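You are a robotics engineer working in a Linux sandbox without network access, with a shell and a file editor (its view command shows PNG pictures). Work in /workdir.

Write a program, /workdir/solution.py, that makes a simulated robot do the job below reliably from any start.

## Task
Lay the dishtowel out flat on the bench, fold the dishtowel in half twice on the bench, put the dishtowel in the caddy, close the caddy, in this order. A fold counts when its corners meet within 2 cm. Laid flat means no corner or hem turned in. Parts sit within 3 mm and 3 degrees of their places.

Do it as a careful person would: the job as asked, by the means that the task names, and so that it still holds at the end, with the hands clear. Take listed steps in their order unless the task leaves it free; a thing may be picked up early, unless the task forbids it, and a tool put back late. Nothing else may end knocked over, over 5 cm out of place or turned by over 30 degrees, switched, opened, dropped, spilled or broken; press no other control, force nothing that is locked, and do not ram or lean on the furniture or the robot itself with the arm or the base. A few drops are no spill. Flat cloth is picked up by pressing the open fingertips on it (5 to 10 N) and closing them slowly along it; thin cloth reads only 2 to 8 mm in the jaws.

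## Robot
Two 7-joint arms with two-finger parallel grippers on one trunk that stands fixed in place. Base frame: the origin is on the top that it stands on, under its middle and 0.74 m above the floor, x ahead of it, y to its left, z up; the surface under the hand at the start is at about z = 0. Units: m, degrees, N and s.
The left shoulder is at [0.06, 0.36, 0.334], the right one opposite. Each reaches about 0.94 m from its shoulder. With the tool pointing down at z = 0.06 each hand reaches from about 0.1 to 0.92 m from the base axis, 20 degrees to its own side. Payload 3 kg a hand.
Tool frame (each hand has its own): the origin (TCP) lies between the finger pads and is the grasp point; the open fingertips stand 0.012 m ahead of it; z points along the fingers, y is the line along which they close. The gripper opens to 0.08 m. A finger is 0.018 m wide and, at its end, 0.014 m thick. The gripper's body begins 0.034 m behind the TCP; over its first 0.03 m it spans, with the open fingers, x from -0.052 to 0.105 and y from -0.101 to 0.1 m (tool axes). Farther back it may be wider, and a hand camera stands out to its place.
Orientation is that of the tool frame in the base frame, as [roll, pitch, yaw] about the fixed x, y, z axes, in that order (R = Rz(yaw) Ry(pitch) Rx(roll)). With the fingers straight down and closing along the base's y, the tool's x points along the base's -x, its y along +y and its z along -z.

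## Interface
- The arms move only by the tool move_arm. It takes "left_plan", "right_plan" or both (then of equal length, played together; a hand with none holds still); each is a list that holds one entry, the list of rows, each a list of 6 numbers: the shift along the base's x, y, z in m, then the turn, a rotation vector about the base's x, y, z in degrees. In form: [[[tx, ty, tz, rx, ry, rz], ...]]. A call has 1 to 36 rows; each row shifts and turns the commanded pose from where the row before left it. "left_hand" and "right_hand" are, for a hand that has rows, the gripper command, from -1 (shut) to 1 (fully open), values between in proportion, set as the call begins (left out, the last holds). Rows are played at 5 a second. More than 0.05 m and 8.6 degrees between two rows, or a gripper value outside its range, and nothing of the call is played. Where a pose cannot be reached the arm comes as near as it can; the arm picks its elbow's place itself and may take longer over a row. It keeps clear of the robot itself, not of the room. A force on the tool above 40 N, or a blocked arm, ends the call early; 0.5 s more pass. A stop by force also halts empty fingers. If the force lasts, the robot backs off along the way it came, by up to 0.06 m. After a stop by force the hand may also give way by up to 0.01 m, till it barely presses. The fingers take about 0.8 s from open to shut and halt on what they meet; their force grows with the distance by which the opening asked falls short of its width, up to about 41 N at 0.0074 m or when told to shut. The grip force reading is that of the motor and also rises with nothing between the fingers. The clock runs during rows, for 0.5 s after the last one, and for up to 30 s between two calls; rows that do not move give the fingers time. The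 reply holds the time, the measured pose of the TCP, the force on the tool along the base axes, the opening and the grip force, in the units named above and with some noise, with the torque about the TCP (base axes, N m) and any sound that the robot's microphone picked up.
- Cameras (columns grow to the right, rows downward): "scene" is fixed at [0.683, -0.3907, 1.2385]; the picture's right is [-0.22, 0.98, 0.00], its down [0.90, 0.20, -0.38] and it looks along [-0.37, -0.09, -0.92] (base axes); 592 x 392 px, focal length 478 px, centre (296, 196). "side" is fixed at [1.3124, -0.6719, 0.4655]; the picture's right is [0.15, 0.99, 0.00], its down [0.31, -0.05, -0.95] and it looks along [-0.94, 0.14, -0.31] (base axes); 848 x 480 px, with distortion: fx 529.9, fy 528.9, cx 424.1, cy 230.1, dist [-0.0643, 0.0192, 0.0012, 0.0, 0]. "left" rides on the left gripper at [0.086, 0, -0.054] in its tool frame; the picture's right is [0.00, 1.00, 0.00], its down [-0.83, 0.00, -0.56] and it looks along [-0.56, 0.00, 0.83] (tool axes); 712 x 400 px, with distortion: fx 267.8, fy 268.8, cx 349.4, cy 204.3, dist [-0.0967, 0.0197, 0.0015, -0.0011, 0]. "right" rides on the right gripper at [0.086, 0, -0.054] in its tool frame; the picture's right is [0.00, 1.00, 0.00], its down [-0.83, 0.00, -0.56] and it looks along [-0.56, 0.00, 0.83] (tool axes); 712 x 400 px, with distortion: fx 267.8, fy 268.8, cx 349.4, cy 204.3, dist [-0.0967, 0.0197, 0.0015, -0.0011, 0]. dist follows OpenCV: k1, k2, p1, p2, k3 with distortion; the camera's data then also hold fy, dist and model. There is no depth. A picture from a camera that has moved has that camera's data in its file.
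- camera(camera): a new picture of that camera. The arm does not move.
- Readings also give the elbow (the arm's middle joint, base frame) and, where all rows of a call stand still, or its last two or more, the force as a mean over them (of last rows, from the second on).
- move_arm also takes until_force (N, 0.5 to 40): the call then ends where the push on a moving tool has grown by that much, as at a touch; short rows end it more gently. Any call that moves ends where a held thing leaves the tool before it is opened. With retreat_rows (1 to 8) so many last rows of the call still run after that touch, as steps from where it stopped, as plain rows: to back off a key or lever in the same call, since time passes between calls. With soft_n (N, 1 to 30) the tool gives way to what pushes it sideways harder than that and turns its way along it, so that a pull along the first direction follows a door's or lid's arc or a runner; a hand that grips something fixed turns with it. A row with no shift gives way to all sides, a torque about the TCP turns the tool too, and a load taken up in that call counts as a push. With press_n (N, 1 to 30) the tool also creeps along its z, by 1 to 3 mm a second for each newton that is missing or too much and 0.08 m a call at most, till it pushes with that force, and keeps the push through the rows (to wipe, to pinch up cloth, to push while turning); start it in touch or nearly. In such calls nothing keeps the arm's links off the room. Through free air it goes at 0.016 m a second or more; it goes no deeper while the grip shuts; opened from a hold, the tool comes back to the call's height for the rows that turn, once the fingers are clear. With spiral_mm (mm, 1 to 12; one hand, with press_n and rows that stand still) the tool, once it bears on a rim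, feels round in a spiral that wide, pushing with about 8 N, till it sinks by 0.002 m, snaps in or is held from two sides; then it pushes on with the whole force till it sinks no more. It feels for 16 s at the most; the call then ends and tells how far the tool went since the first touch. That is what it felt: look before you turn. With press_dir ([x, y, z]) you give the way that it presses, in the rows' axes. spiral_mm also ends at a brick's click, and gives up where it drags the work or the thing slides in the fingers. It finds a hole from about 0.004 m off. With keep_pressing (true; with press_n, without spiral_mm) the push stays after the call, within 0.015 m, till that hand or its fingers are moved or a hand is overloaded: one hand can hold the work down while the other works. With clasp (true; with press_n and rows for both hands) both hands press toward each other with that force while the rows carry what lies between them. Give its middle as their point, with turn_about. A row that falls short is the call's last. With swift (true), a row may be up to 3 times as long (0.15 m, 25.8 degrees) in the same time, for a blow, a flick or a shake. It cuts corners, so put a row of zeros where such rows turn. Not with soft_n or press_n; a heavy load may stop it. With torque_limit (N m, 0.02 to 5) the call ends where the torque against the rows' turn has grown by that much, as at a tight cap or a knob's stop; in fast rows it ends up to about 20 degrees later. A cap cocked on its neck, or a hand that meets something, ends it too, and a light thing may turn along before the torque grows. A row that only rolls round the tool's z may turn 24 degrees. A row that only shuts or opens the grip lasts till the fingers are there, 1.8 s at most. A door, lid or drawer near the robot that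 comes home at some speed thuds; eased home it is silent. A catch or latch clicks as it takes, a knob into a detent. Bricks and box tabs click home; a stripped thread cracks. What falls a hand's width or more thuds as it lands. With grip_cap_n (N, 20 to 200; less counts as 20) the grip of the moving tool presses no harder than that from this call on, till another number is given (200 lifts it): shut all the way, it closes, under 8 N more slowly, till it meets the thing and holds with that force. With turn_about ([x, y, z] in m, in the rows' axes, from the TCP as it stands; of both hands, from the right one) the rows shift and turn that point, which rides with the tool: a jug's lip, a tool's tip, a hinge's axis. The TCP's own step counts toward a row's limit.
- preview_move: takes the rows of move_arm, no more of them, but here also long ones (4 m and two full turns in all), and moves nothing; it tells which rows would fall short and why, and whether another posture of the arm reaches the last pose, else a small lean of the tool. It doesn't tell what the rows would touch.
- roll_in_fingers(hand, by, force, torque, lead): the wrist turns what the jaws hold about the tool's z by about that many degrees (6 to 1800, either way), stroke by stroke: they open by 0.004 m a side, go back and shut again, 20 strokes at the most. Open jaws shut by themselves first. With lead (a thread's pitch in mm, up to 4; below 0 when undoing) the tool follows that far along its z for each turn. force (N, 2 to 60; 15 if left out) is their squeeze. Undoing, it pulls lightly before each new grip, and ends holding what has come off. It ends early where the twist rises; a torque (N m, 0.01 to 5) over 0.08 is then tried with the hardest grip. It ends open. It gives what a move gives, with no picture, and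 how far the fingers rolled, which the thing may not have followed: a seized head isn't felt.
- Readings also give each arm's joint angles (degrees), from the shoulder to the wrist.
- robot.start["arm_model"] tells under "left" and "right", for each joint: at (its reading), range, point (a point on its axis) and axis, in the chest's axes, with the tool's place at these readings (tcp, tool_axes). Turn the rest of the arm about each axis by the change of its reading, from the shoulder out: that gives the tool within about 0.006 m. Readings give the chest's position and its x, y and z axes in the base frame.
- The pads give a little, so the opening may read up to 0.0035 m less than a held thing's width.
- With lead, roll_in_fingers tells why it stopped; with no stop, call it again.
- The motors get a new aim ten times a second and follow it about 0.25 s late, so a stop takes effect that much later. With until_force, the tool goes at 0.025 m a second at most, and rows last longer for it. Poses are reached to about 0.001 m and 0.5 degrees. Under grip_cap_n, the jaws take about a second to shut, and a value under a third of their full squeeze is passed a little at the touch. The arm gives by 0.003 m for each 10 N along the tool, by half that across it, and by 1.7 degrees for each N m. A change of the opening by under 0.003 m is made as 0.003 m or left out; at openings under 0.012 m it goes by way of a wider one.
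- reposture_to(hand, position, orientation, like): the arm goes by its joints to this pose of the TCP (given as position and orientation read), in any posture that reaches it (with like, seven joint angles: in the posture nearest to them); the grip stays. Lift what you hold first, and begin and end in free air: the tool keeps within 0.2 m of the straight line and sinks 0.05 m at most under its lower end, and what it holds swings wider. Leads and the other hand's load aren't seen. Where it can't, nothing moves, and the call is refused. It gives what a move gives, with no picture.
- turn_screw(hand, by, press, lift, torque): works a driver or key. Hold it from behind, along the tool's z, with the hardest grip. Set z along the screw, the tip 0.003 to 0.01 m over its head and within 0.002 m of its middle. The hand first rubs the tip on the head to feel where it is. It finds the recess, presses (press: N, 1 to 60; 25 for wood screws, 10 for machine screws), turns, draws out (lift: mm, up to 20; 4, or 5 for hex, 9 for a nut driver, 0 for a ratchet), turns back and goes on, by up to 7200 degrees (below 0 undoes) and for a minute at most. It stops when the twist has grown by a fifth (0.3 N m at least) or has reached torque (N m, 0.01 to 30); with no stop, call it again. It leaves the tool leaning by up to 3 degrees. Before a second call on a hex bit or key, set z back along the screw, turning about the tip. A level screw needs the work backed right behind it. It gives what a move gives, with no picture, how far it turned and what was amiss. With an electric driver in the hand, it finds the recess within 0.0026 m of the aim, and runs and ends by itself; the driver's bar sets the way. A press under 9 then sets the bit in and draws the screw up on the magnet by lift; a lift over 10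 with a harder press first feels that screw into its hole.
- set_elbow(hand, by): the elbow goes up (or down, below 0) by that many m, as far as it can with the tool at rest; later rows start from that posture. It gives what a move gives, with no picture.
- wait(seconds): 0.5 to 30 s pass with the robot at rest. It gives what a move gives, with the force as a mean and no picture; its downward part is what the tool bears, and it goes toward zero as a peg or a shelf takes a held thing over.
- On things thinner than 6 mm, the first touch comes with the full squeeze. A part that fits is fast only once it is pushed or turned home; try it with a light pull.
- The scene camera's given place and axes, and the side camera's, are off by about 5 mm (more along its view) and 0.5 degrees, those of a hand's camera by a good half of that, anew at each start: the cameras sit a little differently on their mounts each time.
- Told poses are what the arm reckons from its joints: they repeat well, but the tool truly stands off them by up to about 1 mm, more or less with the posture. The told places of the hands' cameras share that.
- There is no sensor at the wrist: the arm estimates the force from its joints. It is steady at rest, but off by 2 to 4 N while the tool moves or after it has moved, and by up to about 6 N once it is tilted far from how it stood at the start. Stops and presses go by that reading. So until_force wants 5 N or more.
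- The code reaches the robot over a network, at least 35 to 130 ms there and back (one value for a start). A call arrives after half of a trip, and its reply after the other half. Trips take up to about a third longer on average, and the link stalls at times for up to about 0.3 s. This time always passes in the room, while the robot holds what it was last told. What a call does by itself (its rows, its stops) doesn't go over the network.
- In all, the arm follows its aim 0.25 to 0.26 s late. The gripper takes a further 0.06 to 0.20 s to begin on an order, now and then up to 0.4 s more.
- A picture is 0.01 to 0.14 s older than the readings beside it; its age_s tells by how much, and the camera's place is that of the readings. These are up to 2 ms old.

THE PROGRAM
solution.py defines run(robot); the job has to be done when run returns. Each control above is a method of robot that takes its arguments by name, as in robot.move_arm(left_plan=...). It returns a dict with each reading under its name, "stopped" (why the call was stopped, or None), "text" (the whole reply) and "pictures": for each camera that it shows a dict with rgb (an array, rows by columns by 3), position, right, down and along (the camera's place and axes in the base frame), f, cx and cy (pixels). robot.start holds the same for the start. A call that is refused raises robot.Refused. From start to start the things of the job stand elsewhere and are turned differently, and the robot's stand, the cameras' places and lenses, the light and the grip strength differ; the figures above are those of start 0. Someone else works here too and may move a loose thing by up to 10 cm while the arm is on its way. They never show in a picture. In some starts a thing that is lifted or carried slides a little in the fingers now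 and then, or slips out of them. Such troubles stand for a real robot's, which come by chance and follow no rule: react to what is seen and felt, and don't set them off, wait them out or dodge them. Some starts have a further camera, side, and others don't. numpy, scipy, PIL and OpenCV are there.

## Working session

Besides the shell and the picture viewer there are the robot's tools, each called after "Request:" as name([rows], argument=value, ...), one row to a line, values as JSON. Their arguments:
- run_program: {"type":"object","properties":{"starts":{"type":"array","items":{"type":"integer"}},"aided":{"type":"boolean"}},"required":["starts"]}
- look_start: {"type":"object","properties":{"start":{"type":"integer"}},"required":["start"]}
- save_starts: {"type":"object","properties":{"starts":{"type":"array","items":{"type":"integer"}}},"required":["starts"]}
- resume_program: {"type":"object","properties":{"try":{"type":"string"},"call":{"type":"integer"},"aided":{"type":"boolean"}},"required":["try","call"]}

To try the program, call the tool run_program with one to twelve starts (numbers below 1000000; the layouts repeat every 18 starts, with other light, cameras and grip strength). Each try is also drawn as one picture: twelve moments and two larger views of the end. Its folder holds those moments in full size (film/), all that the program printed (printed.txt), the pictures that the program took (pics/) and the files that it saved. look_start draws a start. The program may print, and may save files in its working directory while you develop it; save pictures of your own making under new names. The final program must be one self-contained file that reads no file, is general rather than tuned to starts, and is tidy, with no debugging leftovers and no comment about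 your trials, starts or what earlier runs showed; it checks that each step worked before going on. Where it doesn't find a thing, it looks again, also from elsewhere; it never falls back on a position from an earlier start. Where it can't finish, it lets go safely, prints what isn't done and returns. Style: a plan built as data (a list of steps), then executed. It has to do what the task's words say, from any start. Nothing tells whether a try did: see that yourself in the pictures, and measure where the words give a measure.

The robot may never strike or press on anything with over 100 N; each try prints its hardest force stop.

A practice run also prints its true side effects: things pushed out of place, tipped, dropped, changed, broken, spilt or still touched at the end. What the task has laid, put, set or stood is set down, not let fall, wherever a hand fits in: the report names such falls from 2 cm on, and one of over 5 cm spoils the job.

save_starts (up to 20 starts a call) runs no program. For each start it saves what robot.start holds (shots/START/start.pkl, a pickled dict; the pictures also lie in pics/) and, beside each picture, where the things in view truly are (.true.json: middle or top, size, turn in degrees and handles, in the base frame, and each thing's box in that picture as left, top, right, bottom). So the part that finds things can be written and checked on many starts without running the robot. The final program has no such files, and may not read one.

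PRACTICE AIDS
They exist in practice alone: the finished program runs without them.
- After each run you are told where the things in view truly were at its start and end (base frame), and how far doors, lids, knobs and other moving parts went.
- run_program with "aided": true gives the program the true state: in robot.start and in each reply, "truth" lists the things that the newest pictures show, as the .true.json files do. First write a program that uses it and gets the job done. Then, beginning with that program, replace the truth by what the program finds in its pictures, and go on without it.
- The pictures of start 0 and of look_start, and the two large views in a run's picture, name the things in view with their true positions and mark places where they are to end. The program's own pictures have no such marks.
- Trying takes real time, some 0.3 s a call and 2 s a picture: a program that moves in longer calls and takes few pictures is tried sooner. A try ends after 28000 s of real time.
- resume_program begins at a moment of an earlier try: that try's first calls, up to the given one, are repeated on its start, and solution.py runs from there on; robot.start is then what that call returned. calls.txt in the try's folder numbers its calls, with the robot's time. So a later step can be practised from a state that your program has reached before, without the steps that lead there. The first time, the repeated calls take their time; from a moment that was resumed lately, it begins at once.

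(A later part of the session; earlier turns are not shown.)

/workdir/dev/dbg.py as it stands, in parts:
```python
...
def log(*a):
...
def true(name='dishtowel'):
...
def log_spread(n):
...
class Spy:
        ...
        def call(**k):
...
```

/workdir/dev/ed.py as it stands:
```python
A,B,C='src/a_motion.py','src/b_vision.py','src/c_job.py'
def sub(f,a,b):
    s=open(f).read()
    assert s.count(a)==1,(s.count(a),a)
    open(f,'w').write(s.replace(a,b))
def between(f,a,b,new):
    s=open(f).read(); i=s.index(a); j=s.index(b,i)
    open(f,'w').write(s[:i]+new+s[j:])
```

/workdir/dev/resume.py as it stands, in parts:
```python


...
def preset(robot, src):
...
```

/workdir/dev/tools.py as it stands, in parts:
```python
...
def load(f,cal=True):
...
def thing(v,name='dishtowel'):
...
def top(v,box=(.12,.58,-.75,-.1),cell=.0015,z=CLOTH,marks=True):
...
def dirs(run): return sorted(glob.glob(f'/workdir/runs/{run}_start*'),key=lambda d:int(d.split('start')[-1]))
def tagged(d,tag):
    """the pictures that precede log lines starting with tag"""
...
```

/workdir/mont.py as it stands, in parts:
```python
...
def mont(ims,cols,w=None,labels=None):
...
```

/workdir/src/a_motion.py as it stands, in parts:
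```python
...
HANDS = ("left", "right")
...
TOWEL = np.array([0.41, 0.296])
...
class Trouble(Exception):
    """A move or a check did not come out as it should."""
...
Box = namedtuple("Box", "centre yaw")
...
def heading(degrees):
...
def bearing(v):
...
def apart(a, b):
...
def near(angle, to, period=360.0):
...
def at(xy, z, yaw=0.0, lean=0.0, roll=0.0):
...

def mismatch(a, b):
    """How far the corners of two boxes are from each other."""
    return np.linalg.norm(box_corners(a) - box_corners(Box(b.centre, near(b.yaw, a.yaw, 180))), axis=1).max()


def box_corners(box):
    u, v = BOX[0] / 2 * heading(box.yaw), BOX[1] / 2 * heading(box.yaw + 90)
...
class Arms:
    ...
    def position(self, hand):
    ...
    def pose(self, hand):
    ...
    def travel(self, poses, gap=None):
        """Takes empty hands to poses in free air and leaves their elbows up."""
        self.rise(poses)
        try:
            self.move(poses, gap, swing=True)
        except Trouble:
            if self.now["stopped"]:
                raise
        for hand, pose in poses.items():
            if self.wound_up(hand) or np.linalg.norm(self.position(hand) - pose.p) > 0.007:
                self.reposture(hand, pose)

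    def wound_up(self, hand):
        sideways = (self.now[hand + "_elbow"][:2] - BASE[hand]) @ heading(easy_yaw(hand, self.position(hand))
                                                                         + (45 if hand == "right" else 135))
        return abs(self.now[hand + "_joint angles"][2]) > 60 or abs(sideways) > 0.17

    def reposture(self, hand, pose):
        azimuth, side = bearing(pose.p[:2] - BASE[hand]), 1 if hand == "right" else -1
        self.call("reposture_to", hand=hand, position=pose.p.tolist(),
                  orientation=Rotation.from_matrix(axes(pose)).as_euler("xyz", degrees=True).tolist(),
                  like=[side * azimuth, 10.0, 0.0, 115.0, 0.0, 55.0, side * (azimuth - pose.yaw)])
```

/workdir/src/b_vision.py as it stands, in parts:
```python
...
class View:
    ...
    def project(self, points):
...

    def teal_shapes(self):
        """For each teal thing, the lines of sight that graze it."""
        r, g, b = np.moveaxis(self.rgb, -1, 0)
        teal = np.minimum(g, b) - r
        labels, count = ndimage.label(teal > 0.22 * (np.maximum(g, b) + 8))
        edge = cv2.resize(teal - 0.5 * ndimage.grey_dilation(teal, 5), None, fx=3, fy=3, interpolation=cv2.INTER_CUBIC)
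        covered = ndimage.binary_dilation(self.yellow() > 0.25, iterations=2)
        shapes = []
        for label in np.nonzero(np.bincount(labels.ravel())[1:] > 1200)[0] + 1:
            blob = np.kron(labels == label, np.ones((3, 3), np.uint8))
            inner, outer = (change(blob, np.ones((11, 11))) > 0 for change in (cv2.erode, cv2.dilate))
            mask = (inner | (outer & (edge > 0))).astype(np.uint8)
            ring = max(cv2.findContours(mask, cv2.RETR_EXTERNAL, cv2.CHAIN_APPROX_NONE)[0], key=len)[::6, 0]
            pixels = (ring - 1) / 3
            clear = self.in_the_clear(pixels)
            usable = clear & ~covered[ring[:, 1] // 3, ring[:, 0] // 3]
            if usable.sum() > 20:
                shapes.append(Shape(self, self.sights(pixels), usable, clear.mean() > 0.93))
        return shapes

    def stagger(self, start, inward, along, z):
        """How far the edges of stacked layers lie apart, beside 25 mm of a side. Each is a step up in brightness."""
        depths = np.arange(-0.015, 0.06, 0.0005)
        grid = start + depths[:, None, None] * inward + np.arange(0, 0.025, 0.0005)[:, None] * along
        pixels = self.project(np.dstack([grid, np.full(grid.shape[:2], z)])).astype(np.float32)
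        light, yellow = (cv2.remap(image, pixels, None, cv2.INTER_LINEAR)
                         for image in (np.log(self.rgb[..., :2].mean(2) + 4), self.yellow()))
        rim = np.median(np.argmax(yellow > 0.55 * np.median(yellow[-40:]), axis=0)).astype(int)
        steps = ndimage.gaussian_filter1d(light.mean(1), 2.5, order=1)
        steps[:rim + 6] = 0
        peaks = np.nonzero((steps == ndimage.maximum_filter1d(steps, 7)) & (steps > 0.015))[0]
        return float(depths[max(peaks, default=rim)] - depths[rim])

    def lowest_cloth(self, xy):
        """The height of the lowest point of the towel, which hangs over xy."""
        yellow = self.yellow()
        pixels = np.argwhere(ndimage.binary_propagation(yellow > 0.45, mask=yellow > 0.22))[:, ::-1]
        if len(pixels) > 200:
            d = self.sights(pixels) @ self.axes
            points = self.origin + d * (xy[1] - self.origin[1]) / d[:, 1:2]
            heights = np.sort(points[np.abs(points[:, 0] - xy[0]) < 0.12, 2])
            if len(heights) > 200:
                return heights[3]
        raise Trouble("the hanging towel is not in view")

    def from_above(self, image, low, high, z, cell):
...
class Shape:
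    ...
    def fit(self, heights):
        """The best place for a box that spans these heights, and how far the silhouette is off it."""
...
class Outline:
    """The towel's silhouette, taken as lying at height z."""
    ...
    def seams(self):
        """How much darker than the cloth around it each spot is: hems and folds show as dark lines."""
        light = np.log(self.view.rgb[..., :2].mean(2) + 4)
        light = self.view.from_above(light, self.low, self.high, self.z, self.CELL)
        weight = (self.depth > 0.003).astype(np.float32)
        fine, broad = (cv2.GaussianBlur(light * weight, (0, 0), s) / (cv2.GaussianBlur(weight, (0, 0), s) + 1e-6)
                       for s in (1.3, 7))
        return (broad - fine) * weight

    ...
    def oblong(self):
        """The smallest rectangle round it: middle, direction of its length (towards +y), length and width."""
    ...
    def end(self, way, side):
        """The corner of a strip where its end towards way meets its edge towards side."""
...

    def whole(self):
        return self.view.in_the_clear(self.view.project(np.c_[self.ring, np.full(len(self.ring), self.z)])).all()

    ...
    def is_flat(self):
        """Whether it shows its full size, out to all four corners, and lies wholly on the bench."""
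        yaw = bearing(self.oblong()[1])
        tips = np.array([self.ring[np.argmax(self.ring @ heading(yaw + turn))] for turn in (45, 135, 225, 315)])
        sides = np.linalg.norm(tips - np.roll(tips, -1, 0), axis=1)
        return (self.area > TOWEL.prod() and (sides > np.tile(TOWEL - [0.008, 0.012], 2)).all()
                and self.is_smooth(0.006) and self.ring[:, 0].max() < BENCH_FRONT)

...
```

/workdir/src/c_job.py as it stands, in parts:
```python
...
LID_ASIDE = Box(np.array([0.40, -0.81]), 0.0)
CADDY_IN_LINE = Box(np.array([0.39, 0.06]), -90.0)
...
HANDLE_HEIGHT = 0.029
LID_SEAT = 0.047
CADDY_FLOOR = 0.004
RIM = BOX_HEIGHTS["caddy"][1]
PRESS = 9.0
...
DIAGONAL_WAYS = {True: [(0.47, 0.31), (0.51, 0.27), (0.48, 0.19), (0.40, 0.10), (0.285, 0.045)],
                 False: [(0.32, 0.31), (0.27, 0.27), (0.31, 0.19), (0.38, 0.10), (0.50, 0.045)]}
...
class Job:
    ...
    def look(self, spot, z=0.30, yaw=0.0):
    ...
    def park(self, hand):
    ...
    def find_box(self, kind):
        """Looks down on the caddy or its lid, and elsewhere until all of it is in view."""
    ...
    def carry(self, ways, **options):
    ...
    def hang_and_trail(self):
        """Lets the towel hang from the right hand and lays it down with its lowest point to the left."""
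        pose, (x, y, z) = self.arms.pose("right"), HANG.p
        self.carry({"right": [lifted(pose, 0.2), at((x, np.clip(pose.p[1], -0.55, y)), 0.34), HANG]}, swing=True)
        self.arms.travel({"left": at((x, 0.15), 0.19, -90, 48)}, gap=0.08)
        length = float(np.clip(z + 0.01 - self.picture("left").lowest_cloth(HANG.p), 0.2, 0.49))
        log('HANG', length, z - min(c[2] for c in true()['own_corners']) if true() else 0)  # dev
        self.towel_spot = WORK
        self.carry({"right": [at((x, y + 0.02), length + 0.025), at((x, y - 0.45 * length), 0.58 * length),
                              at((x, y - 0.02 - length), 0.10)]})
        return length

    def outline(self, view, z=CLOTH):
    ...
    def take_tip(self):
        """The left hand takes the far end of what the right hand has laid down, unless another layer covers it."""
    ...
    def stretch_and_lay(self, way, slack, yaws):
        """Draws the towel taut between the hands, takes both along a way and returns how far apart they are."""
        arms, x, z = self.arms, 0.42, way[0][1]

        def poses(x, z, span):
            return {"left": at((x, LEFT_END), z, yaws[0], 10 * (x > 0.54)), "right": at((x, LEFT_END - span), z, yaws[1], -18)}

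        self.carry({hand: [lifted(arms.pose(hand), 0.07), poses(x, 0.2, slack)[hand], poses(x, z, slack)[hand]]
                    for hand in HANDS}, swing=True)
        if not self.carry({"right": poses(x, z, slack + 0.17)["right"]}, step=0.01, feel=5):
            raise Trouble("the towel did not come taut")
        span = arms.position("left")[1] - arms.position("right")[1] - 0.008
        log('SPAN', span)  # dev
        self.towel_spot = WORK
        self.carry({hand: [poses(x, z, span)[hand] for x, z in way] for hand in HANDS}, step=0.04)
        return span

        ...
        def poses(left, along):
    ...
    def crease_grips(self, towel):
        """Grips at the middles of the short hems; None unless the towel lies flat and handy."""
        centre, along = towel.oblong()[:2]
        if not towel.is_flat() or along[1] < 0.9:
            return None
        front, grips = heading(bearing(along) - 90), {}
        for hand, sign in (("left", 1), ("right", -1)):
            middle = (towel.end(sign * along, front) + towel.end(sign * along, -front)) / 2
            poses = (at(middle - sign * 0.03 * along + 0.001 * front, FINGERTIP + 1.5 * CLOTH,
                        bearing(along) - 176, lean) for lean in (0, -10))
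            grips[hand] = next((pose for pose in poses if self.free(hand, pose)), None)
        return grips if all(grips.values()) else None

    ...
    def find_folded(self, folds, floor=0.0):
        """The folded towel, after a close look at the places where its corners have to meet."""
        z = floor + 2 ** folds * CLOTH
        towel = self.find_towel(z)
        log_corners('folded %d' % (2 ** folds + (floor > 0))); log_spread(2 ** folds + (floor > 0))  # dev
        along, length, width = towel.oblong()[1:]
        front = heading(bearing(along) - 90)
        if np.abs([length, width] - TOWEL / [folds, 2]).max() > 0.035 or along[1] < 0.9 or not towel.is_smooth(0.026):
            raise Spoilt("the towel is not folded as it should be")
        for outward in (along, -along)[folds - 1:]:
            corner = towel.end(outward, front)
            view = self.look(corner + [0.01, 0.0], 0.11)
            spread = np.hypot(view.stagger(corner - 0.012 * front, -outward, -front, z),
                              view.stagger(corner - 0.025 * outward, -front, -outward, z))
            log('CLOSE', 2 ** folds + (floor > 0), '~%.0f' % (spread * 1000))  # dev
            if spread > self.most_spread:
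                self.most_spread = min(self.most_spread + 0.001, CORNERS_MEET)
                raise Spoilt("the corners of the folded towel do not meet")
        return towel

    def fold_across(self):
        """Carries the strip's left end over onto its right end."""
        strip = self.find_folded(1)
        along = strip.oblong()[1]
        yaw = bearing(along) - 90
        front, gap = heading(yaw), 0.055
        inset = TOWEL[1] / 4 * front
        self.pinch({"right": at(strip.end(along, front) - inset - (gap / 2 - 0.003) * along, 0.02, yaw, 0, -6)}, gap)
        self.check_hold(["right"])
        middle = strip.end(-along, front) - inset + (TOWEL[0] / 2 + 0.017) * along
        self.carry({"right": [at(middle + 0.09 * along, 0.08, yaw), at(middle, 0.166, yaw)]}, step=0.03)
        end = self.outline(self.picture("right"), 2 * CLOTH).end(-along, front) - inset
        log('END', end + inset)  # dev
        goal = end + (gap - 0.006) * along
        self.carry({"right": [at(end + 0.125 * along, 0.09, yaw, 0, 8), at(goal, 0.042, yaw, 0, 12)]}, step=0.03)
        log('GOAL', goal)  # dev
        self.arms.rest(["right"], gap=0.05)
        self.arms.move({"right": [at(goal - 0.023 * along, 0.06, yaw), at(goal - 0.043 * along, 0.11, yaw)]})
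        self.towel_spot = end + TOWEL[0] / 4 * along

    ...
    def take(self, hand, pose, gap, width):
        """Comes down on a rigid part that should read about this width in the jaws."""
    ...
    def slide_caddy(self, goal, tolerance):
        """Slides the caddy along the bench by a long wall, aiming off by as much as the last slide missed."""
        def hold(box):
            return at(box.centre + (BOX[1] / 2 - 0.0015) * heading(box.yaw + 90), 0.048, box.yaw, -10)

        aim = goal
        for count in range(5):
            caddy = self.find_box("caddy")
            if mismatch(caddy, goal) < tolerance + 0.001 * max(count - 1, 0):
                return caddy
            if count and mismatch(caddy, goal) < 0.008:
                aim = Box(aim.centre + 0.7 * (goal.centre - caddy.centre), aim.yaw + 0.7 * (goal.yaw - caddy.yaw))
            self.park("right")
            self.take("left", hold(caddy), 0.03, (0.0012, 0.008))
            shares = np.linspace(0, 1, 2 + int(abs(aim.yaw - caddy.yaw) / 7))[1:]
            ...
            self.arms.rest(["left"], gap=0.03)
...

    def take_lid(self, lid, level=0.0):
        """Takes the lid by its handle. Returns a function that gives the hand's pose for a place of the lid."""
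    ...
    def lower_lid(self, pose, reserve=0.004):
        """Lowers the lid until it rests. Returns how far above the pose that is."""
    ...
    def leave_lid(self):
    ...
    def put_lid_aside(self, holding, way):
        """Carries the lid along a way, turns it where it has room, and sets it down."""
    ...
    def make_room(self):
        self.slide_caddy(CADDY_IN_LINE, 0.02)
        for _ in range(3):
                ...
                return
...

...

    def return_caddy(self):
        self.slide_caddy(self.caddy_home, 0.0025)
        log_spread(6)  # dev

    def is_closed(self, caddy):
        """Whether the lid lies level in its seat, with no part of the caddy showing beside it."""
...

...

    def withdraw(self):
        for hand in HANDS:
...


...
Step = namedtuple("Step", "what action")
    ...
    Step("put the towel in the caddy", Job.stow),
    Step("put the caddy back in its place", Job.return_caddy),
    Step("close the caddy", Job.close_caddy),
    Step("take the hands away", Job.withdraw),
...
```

```bash
cd /workdir && for r in '322 /,/^\[335' '464 /,/^\[477'; do ./lg 058_start131 150 | sed -n "/^\[$r /p" | grep -v 'CLOSE\|^\[32[2-4]\|^\[46[4-6]'; echo; done; ./lg 058_start133 150 | sed -n "/^\[186 /,/^\[196 /p"; python3 - <<'E'
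exec(open('dev/tools.py').read())
d='runs/058_start131'
A=tagged(d,'SPREAD 2');B_=tagged(d,'END');C_=tagged(d,'SPREAD 4');F=tagged(d,'STEP fold the towel once')
ims=[]
for f,a,b,c in zip(F,A,B_,C_):
    ims+=[top(load(f),box=(.2,.54,-.68,-.19),cell=.00125),top(load(a),box=(.2,.54,-.68,-.19),cell=.00125),cv2.resize(cv2.imread(b),None,fx=.55,fy=.55),top(load(c),box=(.29,.51,-.68,-.38),cell=.0008,z=.016)]
cv2.imwrite('m1.png',mont(ims,4))
E
```

```text
[325 t=716.5] pic right [[0.463,-0.633,0.003],[0.463,-0.219,0.003],[0.456,-0.223,0.011],[0.455,-0.636,0.007]] 0.5 0.017
PINCH {'right': [0.388,-0.245,0.02,-0.145,0.0,-6.0]}
[326 t=719.7] R[0.388,-0.245,0.112] F-0.9 g55.1/0 j30,22 
[327 t=720.7] R[0.388,-0.245,0.031] F1.0 g55.1/0 j17,14  
[328 t=721.5] R[0.389,-0.246,0.021] F0.5 g55.1/0 j14,13  
[329 t=723.1] R[0.3886,-0.2456,0.0177] F8.4 g55.1/0 j14,12 press_n=9.00 
[330 t=725.5] R[0.389,-0.246,0.018] F6.4 g8.8/28 j13,12 
[331 t=728.0] R[0.389,-0.418,0.164] F-3.0 g8.2/27 j37,33  
[332 t=728.0] pic right [[0.464,-0.615,0.003],[0.459,-0.398,0.131],[0.451,-0.397,0.154],[0.456,-0.618,0.007]] 0.29 0.172
END [0.462,-0.6241]
[333 t=730.1] R[0.389,-0.575,0.042] F0.1 g7.8/26 j20,21  
GOAL [0.3882,-0.5749]
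[334 t=731.3] R[0.389,-0.575,0.042] F-0.3 g50.0/0 j20,21 
[335 t=732.7] R[0.388,-0.618,0.11] F-1.1 g50.0/0 j7,22  

[467 t=1022.7] pic right [[0.458,-0.638,0.003],[0.461,-0.222,0.003],[0.453,-0.22,0.013],[0.461,-0.634,0.009]] 0.5 0.017
PINCH {'right': [0.387,-0.241,0.02,-0.721,0.0,-6.0]}
[468 t=1025.9] R[0.387,-0.242,0.111] F-0.4 g55.3/0 j52,22 
[469 t=1027.1] R[0.388,-0.24,0.032] F-1.6 g55.3/0 j29,17  
[470 t=1027.9] R[0.387,-0.241,0.02] F-1.9 g55.3/0 j26,16  
[471 t=1029.5] R[0.3867,-0.2415,0.0163] F8.5 g55.3/0 j25,16 press_n=9.00 
[472 t=1032.0] R[0.387,-0.241,0.017] F11.8 g9.0/28 j25,16 
[473 t=1034.6] R[0.391,-0.413,0.163] F-1.9 g7.7/25 j49,35  
[474 t=1034.6] pic right [[0.459,-0.618,0.003],[0.456,-0.393,0.142],[0.448,-0.391,0.157],[0.463,-0.614,0.009]] 0.3 0.175
END [0.4648,-0.6202]
[475 t=1036.9] R[0.391,-0.571,0.042] F-1.1 g7.5/24 j29,20  
GOAL [0.3914,-0.5703]
[476 t=1038.1] R[0.391,-0.571,0.042] F-0.9 g49.8/0 j29,20 
[477 t=1039.5] R[0.391,-0.612,0.111] F-0.1 g49.8/0 j20,22  

[186 t=384.1] pic right [[0.458,-0.638,0.008],[0.462,-0.226,0.013],[0.454,-0.216,0.004],[0.453,-0.633,0.003]] 0.5 0.026
CLOSE 2 ~3
PINCH {'right': [0.388,-0.244,0.02,-0.508,0.0,-6.0]}
[187 t=387.3] R[0.388,-0.244,0.11] F-0.1 g55.4/0 j-17,23 
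[188 t=389.0] R[0.387,-0.246,0.032] F1.6 g55.4/0 j-15,7  
[189 t=389.8] R[0.389,-0.244,0.02] F1.9 g55.4/0 j-15,5  
[190 t=391.4] R[0.3888,-0.2446,0.018] F7.6 g55.0/0 j-15,4 press_n=9.00 
[191 t=393.5] R[0.389,-0.245,0.017] F6.2 g7.4/27 j-16,4 
[192 t=396.0] R[0.386,-0.419,0.165] F0.4 g7.0/26 j-10,31  
[193 t=396.0] pic right [[0.459,-0.622,0.008],[0.452,-0.394,0.162],[0.434,-0.38,0.14],[0.455,-0.618,0.003]] 0.28 0.174
END [0.4635,-0.6278]
[194 t=398.3] R[0.39,-0.578,0.042] F-0.6 g7.0/25 j-21,27  
GOAL [0.3899,-0.5781]
[195 t=399.5] R[0.39,-0.578,0.042] F-0.5 g49.9/0 j-21,27 
[196 t=400.9] R[0.39,-0.62,0.11] F-0.5 g49.9/0 j-41,23  
```

View /workdir/m1.png

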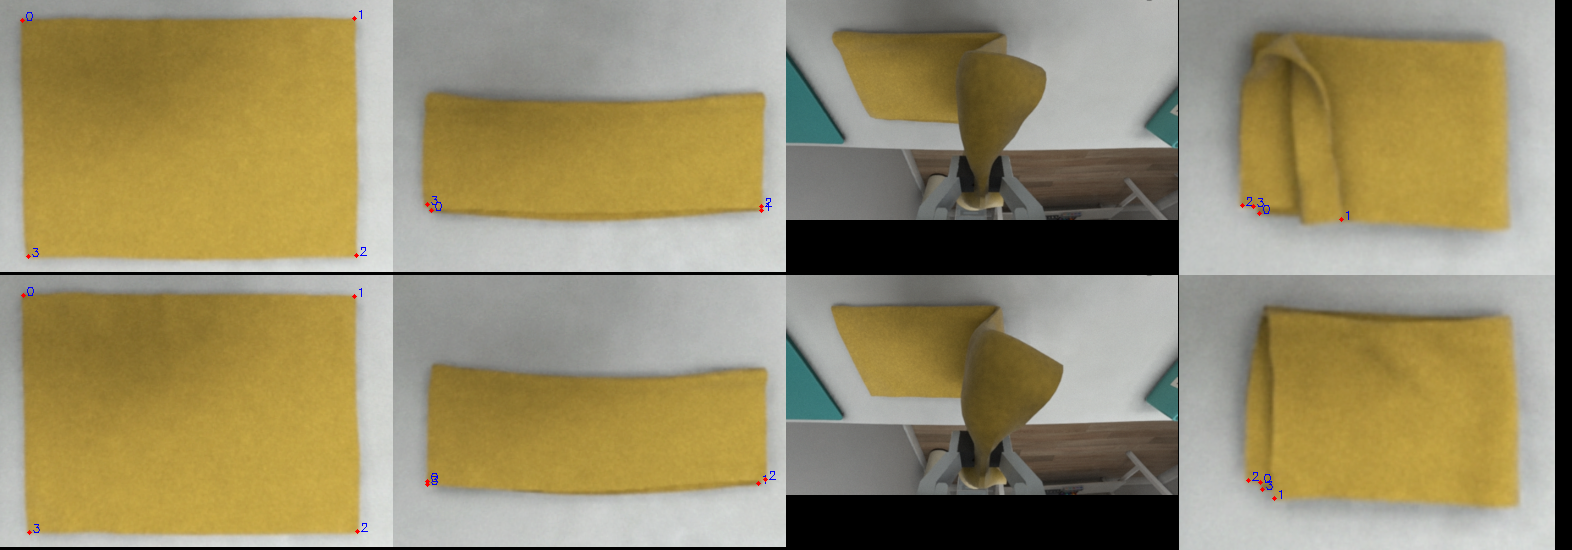

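```bash
cd /workdir && python3 - <<'E'
exec(open('dev/ed.py').read())
between(B,"    def stagger","    def lowest_cloth",'''    def top_edge(self, start, inward, along, z):
        """How far inward from start the top layer of cloth begins. Each layer is a step up in brightness."""
        depths = np.arange(-0.015, 0.06, 0.0005)
        grid = start + depths[:, None, None] * inward + np.arange(0, 0.025, 0.0005)[:, None] * along
        pixels = self.project(np.dstack([grid, np.full(grid.shape[:2], z)])).astype(np.float32)
        light, yellow = (cv2.remap(image, pixels, None, cv2.INTER_LINEAR) for image in (self.light(), self.yellow()))
        rim = int(np.median(np.argmax(yellow > 0.55 * np.median(yellow[-40:]), axis=0)))
        steps = ndimage.gaussian_filter1d(light.mean(1), 2.5, order=1)
        peaks = np.nonzero((steps == ndimage.maximum_filter1d(steps, 7)) & (steps > 0.015))[0]
        return depths[max([rim, *peaks])]

''')
sub(B,'''    def teal_shapes(self):''','''    def light(self):
        return np.log(self.rgb[..., :2].mean(2) + 4)

    def teal_shapes(self):''')
sub(B,'''        light = np.log(self.view.rgb[..., :2].mean(2) + 4)
        light = self.view.from_above(light, self.low''','''        light = self.view.from_above(self.view.light(), self.low''')
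sub(B,'''    def whole(self):''','''    def tip(self, way):
        return self.ring[np.argmax(self.ring @ way)]

    def corner_spread(self, way, side):
        """How far apart the corners of the layers lie, where the end towards way meets the edge towards side."""
        tips = [self.tip(way + 0.4 * side), self.tip(side + 0.4 * way)]
        start = (tips[0] @ way) * way + (tips[1] @ side) * side
        tips = np.array(tips + [start - self.view.top_edge(start - 0.012 * side, -way, -side, self.z) * way
                                - self.view.top_edge(start - 0.025 * way, -side, -way, self.z) * side])
        return np.linalg.norm(tips[:, None] - tips, axis=2).max()

    def whole(self):''')
sub(B,"np.array([self.ring[np.argmax(self.ring @ heading(yaw + turn))] for","np.array([self.tip(heading(yaw + turn)) for")
sub(C,'''            corner = towel.end(outward, front)
            view = self.look(corner + [0.01, 0.0], 0.11)
            spread = np.hypot(view.stagger(corner - 0.012 * front, -outward, -front, z),
                              view.stagger(corner - 0.025 * outward, -front, -outward, z))
''','''            view = self.look(towel.end(outward, front) + [0.01, 0.0], 0.11)
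            spread = self.outline(view, z).corner_spread(outward, front)
''')
E
cat > dev/sp.py <<'E'
exec(open('/workdir/dev/tools.py').read())
for run in sys.argv[1:]:
 for t,z in (('2',.008),('4',.016),('5',.02)):
  print('\n',run,t,end=': ')
  for d in dirs(run):
    G=tagged(d,'SPREAD '+t)
    for f in tagged(d,'CLOSE '+t):
        g=[g for g in G if g<f][-1]
        v=load(f); o=Outline(load(g),z); along=o.oblong()[1]; front=heading(bearing(along)-90)
        sg=np.sign((v.origin[:2]-o.centre)@along)
        S=Outline(v,z).corner_spread(sg*along,front)
        C=np.array(thing(v)['own_corners'])*1000
        if t=='2': C=C[np.argsort(-sg*C[:,1])[:2]]
        print(d[-3:]+':%.0f/%.0f'%(S*1000,np.linalg.norm(C[:,None,:2]-C[:,:2],axis=2).max()),end=' ')
E
python3 dev/sp.py 052 058
```

```text
 052 2: 112:4/9 112:16/13 113:5/41 113:20/47 113:3/9 113:4/8 114:16/13 114:7/9 116:5/58 116:4/14 117:4/6 117:5/9 118:4/16 118:21/18 118:5/9 118:19/14 119:4/5 119:5/67 120:16/21 120:9/11 121:3/8 121:6/5 121:2/7 121:7/3 123:5/10 123:4/12 123:3/9 123:15/12 
 052 4: 112:12/11 113:38/57 113:17/16 114:15/12 116:21/62 117:9/11 118:12/18 118:11/13 119:34/65 120:21/21 121:10/10 121:11/12 123:11/13 123:8/12 
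 052 5: 112:17/19 113:42/72 113:17/20 114:18/17 116:16/32 117:13/17 118:14/19 118:15/16 119:30/57 120:25/24 121:16/16 121:16/15 123:27/27 123:45/100 
 058 2: 124:14/12 124:2/7 125:12/10 125:3/7 126:7/4 126:4/6 127:12/9 127:4/6 128:10/9 128:2/7 129:10/9 129:4/6 130:2/6 130:10/8 131:5/8 131:12/9 131:5/8 131:8/5 132:11/8 132:2/6 133:13/13 133:3/7 134:11/12 134:4/9 135:11/10 135:3/5 
 058 4: 124:9/13 125:10/13 126:7/11 127:8/11 128:9/9 129:12/11 130:18/16 131:27/26 132:11/14 133:10/12 134:7/12 135:11/11 
 058 5: 124:15/21 125:18/23 126:14/14 127:16/18 128:15/15 129:15/15 130:15/15 132:15/18 133:14/15 134:19/24 135:14/18 
```

```bash
cd /workdir && python3 - <<'E'
exec(open('dev/ed.py').read())
between(B,"        tips = [self.tip(way + 0.4","    def whole(self)",'''        tips = self.tip(way + 0.6 * side), self.tip(side + 0.6 * way)
        outermost = (tips[0] @ way) * way + (tips[1] @ side) * side
        top = (outermost - self.view.top_edge(outermost - 0.012 * side, -way, -side, self.z) * way
               - self.view.top_edge(outermost - 0.025 * way, -side, -way, self.z) * side)
        return max(apart(*tips), *(apart(top, tip) for tip in (*tips, outermost)))

''')
E
python3 dev/sp.py 052 058
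```

```text
 052 2: 112:4/9 112:15/13 113:4/41 113:3/47 113:3/9 113:4/8 114:15/13 114:7/9 116:5/58 116:4/14 117:3/6 117:4/9 118:3/16 118:20/18 118:5/9 118:18/14 119:4/5 119:5/67 120:16/21 120:9/11 121:3/8 121:6/5 121:2/7 121:7/3 123:4/10 123:4/12 123:3/9 123:3/12 
 052 4: 112:12/11 113:37/57 113:16/16 114:11/12 116:23/62 117:9/11 118:13/18 118:12/13 119:33/65 120:22/21 121:10/10 121:10/12 123:12/13 123:9/12 
 052 5: 112:13/19 113:41/72 113:17/20 114:17/17 116:17/32 117:13/17 118:14/19 118:15/16 119:36/57 120:25/24 121:15/16 121:15/15 123:26/27 123:45/100 
 058 2: 124:13/12 124:2/7 125:8/10 125:3/7 126:7/4 126:3/6 127:10/9 127:3/6 128:10/9 128:2/7 129:9/9 129:3/6 130:3/6 130:9/8 131:5/8 131:8/9 131:5/8 131:6/5 132:10/8 132:2/6 133:13/13 133:3/7 134:11/12 134:3/9 135:9/10 135:2/5 
 058 4: 124:9/13 125:10/13 126:7/11 127:8/11 128:9/9 129:11/11 130:17/16 131:27/26 132:12/14 133:10/12 134:7/12 135:10/11 
 058 5: 124:15/21 125:16/23 126:14/14 127:15/18 128:15/15 129:15/15 130:15/15 132:15/18 133:13/15 134:16/24 135:13/18 
```

```bash
cd /workdir && python3 - <<'E'
exec(open('dev/tools.py').read())
for d in dirs('058'):
    L=open(d+'/log.txt').read().split('\n'); last=None; prev=''
    for l in L:
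        m=re.match(r'\[(\d+) .*\] pic (\w+)',l)
        if m: last=f'{d}/v{int(m[1]):03d}_{m[2]}.png'
        if l.startswith('LAY'): prev=l[4:8]+('*' if 'again' in l else '')
        if l.startswith('TRUE flat?') and float(l.split()[-2])>0.93:
            v=load(last); o=Outline(v); yaw=bearing(o.oblong()[1]); K=np.array([o.tip(heading(yaw+t)) for t in (45,135,225,315)])*1000
            print(v.name[4:-6],prev,'%.3f'%(o.area/TOWEL.prod()),np.linalg.norm(K-np.roll(K,-1,0),axis=1).round(),'x %.0f %.0f'%(o.ring[:,0].min()*1000,o.ring[:,0].max()*1000),'seam %.2f'%o.seams()[o.depth>0.006].max(),o.is_flat())
E
```

```text
124/v117 forw* 1.004 [416. 258. 410. 291.] x 253 557 seam 0.05 False
124/v136 back* 0.989 [390. 258. 412. 281.] x 223 521 seam 0.16 False
124/v166 draw 1.025 [413. 294. 411. 293.] x 222 523 seam 0.03 True
125/v143 draw 1.028 [413. 295. 414. 292.] x 225 526 seam 0.05 True
126/v284 back 0.964 [413. 256. 419. 257.] x 220 512 seam 0.14 False
126/v314 draw 1.030 [414. 293. 413. 295.] x 222 525 seam 0.04 True
127/v080 forw 1.023 [418. 282. 410. 287.] x 251 553 seam 0.07 False
127/v089 draw 1.017 [417. 292. 407. 288.] x 225 524 seam 0.05 True
128/v181 forw 1.007 [417. 254. 413. 289.] x 251 554 seam 0.10 False
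128/v200 back* 1.010 [407. 289. 414. 283.] x 223 523 seam 0.05 False
128/v231 draw 1.024 [414. 294. 410. 294.] x 225 525 seam 0.03 True
129/v105 back* 1.004 [405. 287. 413. 275.] x 211 519 seam 0.05 False
129/v137 draw 1.008 [415. 296. 373. 292.] x 225 526 seam 0.04 False
129/v156 back* 1.013 [409. 287. 413. 283.] x 218 517 seam 0.05 False
129/v189 draw 1.024 [414. 295. 405. 292.] x 226 526 seam 0.03 True
130/v130 back 1.012 [408. 289. 415. 287.] x 213 519 seam 0.04 True
131/v277 back 1.010 [407. 282. 414. 284.] x 217 517 seam 0.05 False
131/v307 draw 1.025 [413. 293. 408. 294.] x 222 523 seam 0.03 True
131/v399 forw 0.980 [414. 291. 415. 245.] x 246 551 seam 0.04 False
131/v449 draw 1.023 [413. 294. 409. 293.] x 222 524 seam 0.04 True
132/v283 forw 0.973 [415. 254. 414. 280.] x 243 546 seam 0.11 False
132/v316 draw 1.019 [414. 269. 414. 295.] x 224 526 seam 0.05 False
132/v344 draw 1.031 [415. 297. 411. 295.] x 224 526 seam 0.05 True
133/v118 forw 1.016 [422. 256. 415. 286.] x 254 556 seam 0.07 False
133/v137 back* 1.017 [409. 286. 412. 281.] x 223 523 seam 0.09 False
133/v168 draw 1.032 [416. 295. 408. 295.] x 223 525 seam 0.05 True
134/v112 back 0.996 [406. 276. 411. 280.] x 212 515 seam 0.11 False
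134/v142 draw 1.023 [413. 295. 408. 291.] x 223 524 seam 0.04 True
135/v112 forw 0.978 [419. 280. 414. 248.] x 248 544 seam 0.06 False
135/v131 back* 1.011 [408. 290. 411. 278.] x 222 521 seam 0.11 False
135/v161 draw 1.030 [417. 294. 410. 294.] x 221 523 seam 0.04 True
```

```bash
cd /workdir && show(){ ./lg 058_start$1 180 | sed -n "/^\[$2 /,/^\[$3 /p" | grep -v 'cand\|TRUE\|] pic'; echo; }; show 128 32 41; show 128 130 139; show 131 54 60; python3 - <<'E'
exec(open('dev/tools.py').read())
fs=tagged('runs/058_start128','TOWEL')[:4]
cv2.imwrite('m1.png',mont([top(load(f),box=(-.1,.35,-.95,-.45),cell=.00125) for f in fs],4))
E
```

```text
[32 t=57.0] R[0.363,-0.649,0.029] F-1.2 g18.0/41 j3,10 
[33 t=62.1] R[0.4,-0.81,0.036] F-1.4 g17.6/41 j22,28  
[34 t=64.1] R[0.4004,-0.8101,0.0288] F1.0 g18.0/41 j21,28 until_force=6 TOUCH
[35 t=65.3] R[0.4,-0.81,0.029] F-1.4 g50.0/0 j21,27 
[36 t=66.5] R[0.4,-0.809,0.14] F-1.3 g50.0/0 j29,38  
[37 t=67.8] R[0.44,-0.811,0.3] F-2.0 g50.0/0 j30,83  
  shape lid True [0.4017,-0.8085] 0.0226 {'caddy': 22.9,'lid': 1.2}
BOX lid [0.4017,-0.8085] 0.0226 err [-0.3389,0.4658] 0.0226 z 0.018 0
STEP lay the towel flat
[39 t=71.0] R[0.39,-0.4,0.31] F-0.2 g50.0/0 j42,84  
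[41 t=73.4] R[0.21,-0.694,0.31] F0.7 g50.0/0 j15,70  

[130 t=257.3] R[0.4206,-0.6459,0.3102] F-2.1 g7.2/17 j-62,77 until_force=5 TOUCH
SPAN 0.4013
[131 t=260.9] L[0.286,-0.235,0.046] F-2.2 g4.0/41 j-35,41 R[0.284,-0.637,0.045] F-0.2 g7.2/16 j-51,26  
[132 t=261.7] R[0.284,-0.637,0.033] F3.2 g7.2/17 j-47,24  
[133 t=263.3] R[0.284,-0.637,0.033] F0.0 g59.8/0 j-46,24 
[134 t=264.4] R[0.285,-0.637,0.109] F-2.7 g59.8/0 j-82,36  
[135 t=266.6] R[0.43,-0.48,0.3] F-1.0 g59.8/0 j-115,82  
REFUSED reposture_to it found no way there; nothing moved
TROUBLE Trouble reposture_to was refused: it found no way there; nothing moved
[136 t=268.1] L[0.2854,-0.2335,0.0282] F0.1 g4.0/41 j-34,40 until_force=5 
[137 t=269.2] L[0.285,-0.234,0.028] F-0.8 g40.0/0 j-34,40 
[138 t=271.0] L[0.285,-0.234,0.11] F0.4 g40.0/0 j-40,46  
STEP lay the towel flat
[139 t=275.6] L[0.479,0.4,0.301] F-1.7 g40.0/0 j-58,65  

[54 t=114.7] L[0.41,0.15,0.19] F0.4 g79.6/0 j-21,43 
HANG 0.4393 0.436
[56 t=118.8] R[0.41,-0.683,0.1] F-2.0 g6.5/23 j-71,48  
[57 t=122.8] L[0.423,-0.184,0.234] F-1.6 g79.6/0 j39,65   row 10: the arm would meet the other arm; short by 0.043 m and 6.0 degrees)
    joints [24.2,31.7,39.0,95.7,-23.3,64.8,-10.2]
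REFUSED reposture_to it found no way there; nothing moved
TROUBLE Trouble reposture_to was refused: it found no way there; nothing moved
[58 t=126.5] R[0.4101,-0.6843,0.0287] F1.0 g6.5/24 j-56,40 until_force=5 
[59 t=132.1] R[0.41,-0.684,0.029] F1.3 g40.5/0 j-56,40 
[60 t=133.1] R[0.41,-0.684,0.11] F-2.4 g40.5/0 j-71,45  
```

```bash
cd /workdir && python3 - <<'E'
exec(open('dev/ed.py').read())
sub(B,"TOWEL - [0.008, 0.012]","TOWEL - [0.008, 0.006]")
sub(C,'''        for hand, sign in (("left", 1), ("right", -1)):
            middle = (towel.end''','''        for hand, sign, shift in (("left", 1, 0.002), ("right", -1, 0.0035)):
            middle = (towel.end''')
sub(C,"0.03 * along + 0.001 * front","0.03 * along + shift * front")
sub(C,'''.end(-along, front) - inset
        log('END', end + inset)  # dev
        goal = end + (gap - 0.006) * along''','''.end(-along, front) - inset - 0.005 * front
        log('END', end + inset)  # dev
        goal = end + (gap - 0.01) * along''')
sub(A,'''def mismatch(a, b):
    """How far the corners of two boxes are from each other."""
    return np.linalg.norm(box_corners(a) - box_corners(Box(b.centre, near(b.yaw, a.yaw, 180))), axis=1).max()


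''','')
between(C,"        aim = goal\n","            self.park(\"right\")\n            self.take(\"left\"",'''        aim = goal
        for count in range(7):
            caddy = self.find_box("caddy")
            miss, turn = goal.centre - caddy.centre, near(goal.yaw - caddy.yaw, 0, 180)
            if np.linalg.norm(miss) < tolerance + 0.0006 * max(count - 2, 0) and abs(turn) < 2:
                return caddy
            if count and np.linalg.norm(miss) < 0.008:
                aim = Box(aim.centre + 0.5 * miss, aim.yaw + 0.5 * turn)
''')
s=open(C).read().replace("slide_caddy(CADDY_IN_LINE, 0.02)","slide_caddy(CADDY_IN_LINE, 0.012)").replace("self.caddy_home, 0.0025)","self.caddy_home, 0.0016)");open(C,'w').write(s)
between(C,"    def is_closed","    def withdraw",'''    def is_closed(self):
        """Whether the lid hides the towel and lies level in its seat, with no part of the caddy showing beside it."""
        caddy = self.caddy_home
        view = self.look(caddy.centre + [0.02, 0.0], 0.27)
        for shape in view.teal_shapes():
            if apart(shape.rough.centre, caddy.centre) < 0.03 and not Outline(view, RIM).area:
                misfit = shape.misfit(shape.fit(CLOSED_HEIGHTS)[0], CLOSED_HEIGHTS)
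                log('LID off', np.percentile(misfit, [10, 50, 90]) * 1000, true('caddy lid')['foot_top_z'] if true('caddy lid') else '')  # dev
                return np.percentile(misfit, 90) < 0.0018
        return False

    def seat_lid(self, holding, caddy):
        """Lowers the lid onto the caddy at places a little apart, until it sinks into its seat."""
        for shift in [np.zeros(2)] + [0.0018 * heading(angle) for angle in (0, 180, 90, 270, 45, 225, 135, 315)]:
            self.carry({"right": [holding(caddy.centre + shift, RIM + z, caddy.yaw) for z in (0.012, 0.005)]})
            height = self.lower_lid(holding(caddy.centre + shift, LID_SEAT, caddy.yaw))
            log('LID height', height * 1000)  # dev
            if not 0.002 < height < 0.0095:
                return abs(height) < 0.002
        return False

    def close_caddy(self):
        """Sets the lid on the caddy; a lid that finds no seat goes back onto the bench."""
        if self.is_closed():
            return
        caddy, lid = self.slide_caddy(self.caddy_home, 0.0016), self.find_box("lid")
        log_spread(6)  # dev
        holding, yaw, above = self.take_lid(lid), caddy.yaw, RIM + 0.018
        beside = np.array([LID_ASIDE.centre[0], box_corners(caddy)[:, 1].min() - 0.14])
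        self.carry({"right": [holding(lid.centre, 0.012, lid.yaw), holding(beside, 0.012, yaw), holding(beside, above, yaw),
                              holding(caddy.centre, above, yaw)]}, step=0.03)
        if self.seat_lid(holding, caddy):
            self.leave_lid()
            if self.is_closed():
                log_spread(9)  # dev
                return
            holding = self.take_lid(caddy, LID_SEAT + 0.003)
        self.put_lid_aside(holding, [holding(caddy.centre, above, yaw), holding(beside, above, yaw)])
        raise Trouble("the lid does not go into its seat")

''')
between(C,"    def return_caddy","    def is_closed","")
sub(C,'''    Step("put the caddy back in its place", Job.return_caddy),
    Step("close the caddy", Job.close_caddy),''','''    Step("put the caddy back and close it", Job.close_caddy),''')
sub(C,'"""Sets the lid on the caddy; a lid that finds no seat goes back onto the bench."""','"""Slides the caddy home and sets the lid on it; a lid that finds no seat goes back onto the bench."""')
sub(C,"LID_SEAT = 0.047\n","LID_SEAT = 0.047\nCLOSED_HEIGHTS = (0.0, 0.059)\n")
E
cat > dev/x5.py <<'E'
def run(robot):
    job = preset(robot, 58); a = job.arms
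    log('NOTE', a.now['right_joint angles'], a.now['right_elbow'])
    a.call('set_elbow', hand='right', by=0.3); log('NOTE', a.now['right_joint angles'], a.now['right_elbow'], a.now['text'][-200:])
    job.take_tip(); log('NOTE', a.now['right_joint angles'], a.now['right_elbow'])
    job.stretch_and_lay(DIAGONAL_WAYS[True], 0.36, (0, 0))
    for h in HANDS: a.call('set_elbow', hand=h, by=0.3); log('NOTE', a.now[h + '_joint angles'], a.now[h + '_elbow'])
E
./build "dev/resume.py dev/x5.py"; python3 - <<'E'
exec(open('dev/tools.py').read())
for d in dirs('058'):
    for f in tagged(d,'LID off')[:3]:
        for s in load(f).teal_shapes():
            m=s.misfit(s.fit((0,.059))[0],(0,.059)); print(d[-3:],np.percentile(m*1000,[10,50,90]).round(1),end=' ')
E
```

```text
 1216  7020 61533 solution.py
124 [-1.6 -1.  -0.7] 124 [-1.7 -0.8 -0.2] 124 [-1.6 -1.  -0.8] 125 [-0.8 -0.4 -0.1] 126 [-0.3  0.   0.3] 127 [-0.5 -0.1  0.1] 128 [-0.9 -0.6 -0.4] 129 [-0.8 -0.5 -0.3] 130 [-0.9 -0.6 -0.2] 132 [-0.7 -0.3 -0. ] 133 [-0.5 -0.1  0.1] 134 [-1.  -0.6 -0.3] 135 [-0.6 -0.3 -0.1] 
```

Request:
resume_program(try="058_start131", call=56, aided=true)

```text
start 131: the program crashed; ended at 128 s after 4 calls; force stops 0; side effects: hand towel is still touched; picture: runs/059_start131/film.png
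truly, at the start (base frame, m): dishtowel middle [0.11, -0.911, 0.018], its own corners [[0.174, -0.983, 0.003], [0.187, -0.807, 0.003], [-0.004, -0.854, 0.003], [0.063, -1.059, 0.003]], 32% lying open; bench top [0.152, -0.335, 0.0], turned 90.0 degrees; towel box top [0.342, -0.04, 0.004], turned 90.0 degrees; caddy lid middle [0.379, -0.809, 0.018], turned -177.0 degrees; caddy middle [0.342, -0.04, 0.028], turned 90.0 degrees
truly, at the end (base frame, m): dishtowel middle [0.408, -0.565, 0.121], its own corners [[0.501, -0.415, 0.019], [0.282, -0.541, 0.104], [0.419, -0.594, 0.291], [0.407, -0.609, 0.004]], 19% lying open; bench top [0.152, -0.335, 0.0], turned 90.0 degrees; towel box top [0.39, 0.059, 0.004], turned 0.0 degrees; caddy lid middle [0.4, -0.809, 0.018], turned -90.0 degrees; caddy middle [0.39, 0.059, 0.028], turned 0.0 degrees
Traceback (most recent call last):
  File "solution.py", line 1215, in run
    job.stretch_and_lay(DIAGONAL_WAYS[True], 0.36, (0, 0))
    ~~~~~~~~~~~~~~~~~~~^^^^^^^^^^^^^^^^^^^^^^^^^^^^^^^^^^^
  File "solution.py", line 844, in stretch_and_lay
    self.carry({hand: [lifted(arms.pose(hand), 0.07), poses(x, 0.2, slack)[hand], poses(x, z, slack)[hand]]
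    ~~~~~~~~~~^^^^^^^^^^^^^^^^^^^^^^^^^^^^^^^^^^^^^^^^^^^^^^^^^^^^^^^^^^^^^^^^^^^^^^^^^^^^^^^^^^^^^^^^^^^^^
  File "solution.py", line 764, in carry
    self.check_hold(ways)
    ~~~~~~~~~~~~~~~^^^^^^
  File "solution.py", line 760, in check_hold
    raise Trouble(f"the {hand} hand holds nothing")
<run_path>.Trouble: the left hand holds nothing
```

```bash
cd /workdir; ./lg 059_start131 200 | grep -v '] pic'
```

```text
MOUNT [-1.1988,0.1817,0.7975,3.4791,2.4615,0.6817]
NOTE [32.8,44.7,-70.9,136.5,63.8,47.7,-85.1] [0.3049,-0.2951,0.54]
[1 t=120.5] R[0.41,-0.684,0.101] F-0.4 g6.5/23 j-39,27 hand=right by=0.30  right hand out of reach,approached as far as the arm can: row 1
    joints [-0.8,17.9,-38.7,140.9,24.4,27.2,-59.9]
NOTE [-0.8,17.9,-38.7,140.9,24.4,27.2,-59.9] [0.2169,-0.4142,0.615] : [0.2169,-0.4142,0.615]
right hand out of reach,approached as far as the arm can: row 1
chest position: [0.0,-0.0001,0.334]
chest axes: [[1.0,-0.0001,0.0],[0.0001,1.0,0.0],[0.0,0.0,1.0]]
[2 t=123.1] L[0.41,-0.226,0.24] F0.1 g79.6/0 j-6,74  
TIP [0.5535,-0.3149] 112.7707 -127.9705 0.396
NOTE [-0.8,17.9,-38.7,140.9,24.6,27.2,-60.1] [0.2169,-0.4142,0.615]
[4 t=127.5] L[0.421,-0.234,0.309] F-0.6 g79.6/0 j-19,70 R[0.42,-0.595,0.31] F-1.6 g6.5/23 j-45,77  
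```

```bash
cd /workdir && python3 - <<'E'
import re,glob,numpy as np,json
n=0
for d in sorted(glob.glob('runs/0[3-5]*_start*')):
    try: L=open(d+'/log.txt').read().split('\n')
    except OSError: continue
    if not any('STEP find the caddy' in l for l in L[:3]): continue
    n+=1
    for i,l in enumerate(L):
        if l.startswith('TROUBLE') and ('missed' in l or 'in the way' in l or 'kept' in l):
            pre=[x for x in L[:i] if x.startswith('BOX')][-1]; kind=pre.split()[1]
            post=[x for x in L[i:] if x.startswith('BOX '+kind)][:1]
            print(d[5:],L[i-1].split()[0],pre[4:38],'->',post[0][4:38] if post else '')
print(n)
E
python3 - <<'E'
exec(open('/workdir/dev/ed.py').read())
sub(A,'''        for hand, pose in poses.items():
            if self.wound_up(hand) or np.linalg.norm(self.position(hand) - pose.p) > 0.007:
                self.reposture(hand, pose)
''','''        for hand, pose in poses.items():
            if np.linalg.norm(self.position(hand) - pose.p) > 0.007:
                self.reposture(hand, pose)
            elif self.wound_up(hand):
                with suppress(Trouble):
                    self.reposture(hand, pose)
        self.raise_elbows(poses)

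    def raise_elbows(self, hands):
        for hand in hands:
            if self.wound_up(hand):
                self.call("set_elbow", hand=hand, by=0.3)
''')
sub(C,'''                              at((x, y - 0.02 - length), 0.10)]})
''','''                              at((x, y - 0.02 - length), 0.10)]})
        self.arms.raise_elbows(["right"])
''')
sub(C,'''                    for hand in HANDS}, swing=True)
        if not self.carry(''','''                    for hand in HANDS}, swing=True)
        arms.raise_elbows(HANDS)
        if not self.carry(''')
E
./build
```

```text
035_start106 [20 lid [0.362, -0.7259] -83.2626 err  -> lid [0.4019, -0.6562] -83.9593 err
035_start107 [20 lid [0.393, -0.8244] -15.5003 err  -> lid [0.4256, -0.7323] -15.7268 err
035_start111 [27 lid [0.3901, -0.7999] -87.0571 err -> lid [0.3209, -0.8184] -86.5681 err
036_start100 [19 lid [0.4031, -0.651] 84.5747 err [ -> lid [0.3536, -0.6989] 84.0491 err 
036_start102 [19 lid [0.3888, -0.7604] -0.7976 err  -> lid [0.3435, -0.8304] 4.0608 err [
036_start107 [210 lid [0.4001, -0.8102] 0.4255 err [ -> lid [0.4406, -0.8747] 1.9693 err [
052_start114 [33 lid [0.3765, -0.7863] 85.1298 err  -> lid [0.4452, -0.8319] 85.1882 err 
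052_start116 [32 lid [0.3801, -0.8064] -83.977 err  -> lid [0.3876, -0.7206] -84.038 err 
052_start119 [35 lid [0.381, -0.8413] -71.7413 err  -> lid [0.4167, -0.8814] -71.9575 err
052_start120 [346 lid [0.3995, -0.8096] 0.0995 err [ -> lid [0.3997, -0.7396] 0.0423 err [
052_start123 [32 lid [0.3463, -0.702] 86.5872 err [ -> lid [0.3537, -0.7581] 86.6308 err 
058_start129 [32 lid [0.3913, -0.7986] -87.243 err  -> lid [0.3718, -0.8496] -87.1212 err
52
 1202  6924 60684 solution.py
```

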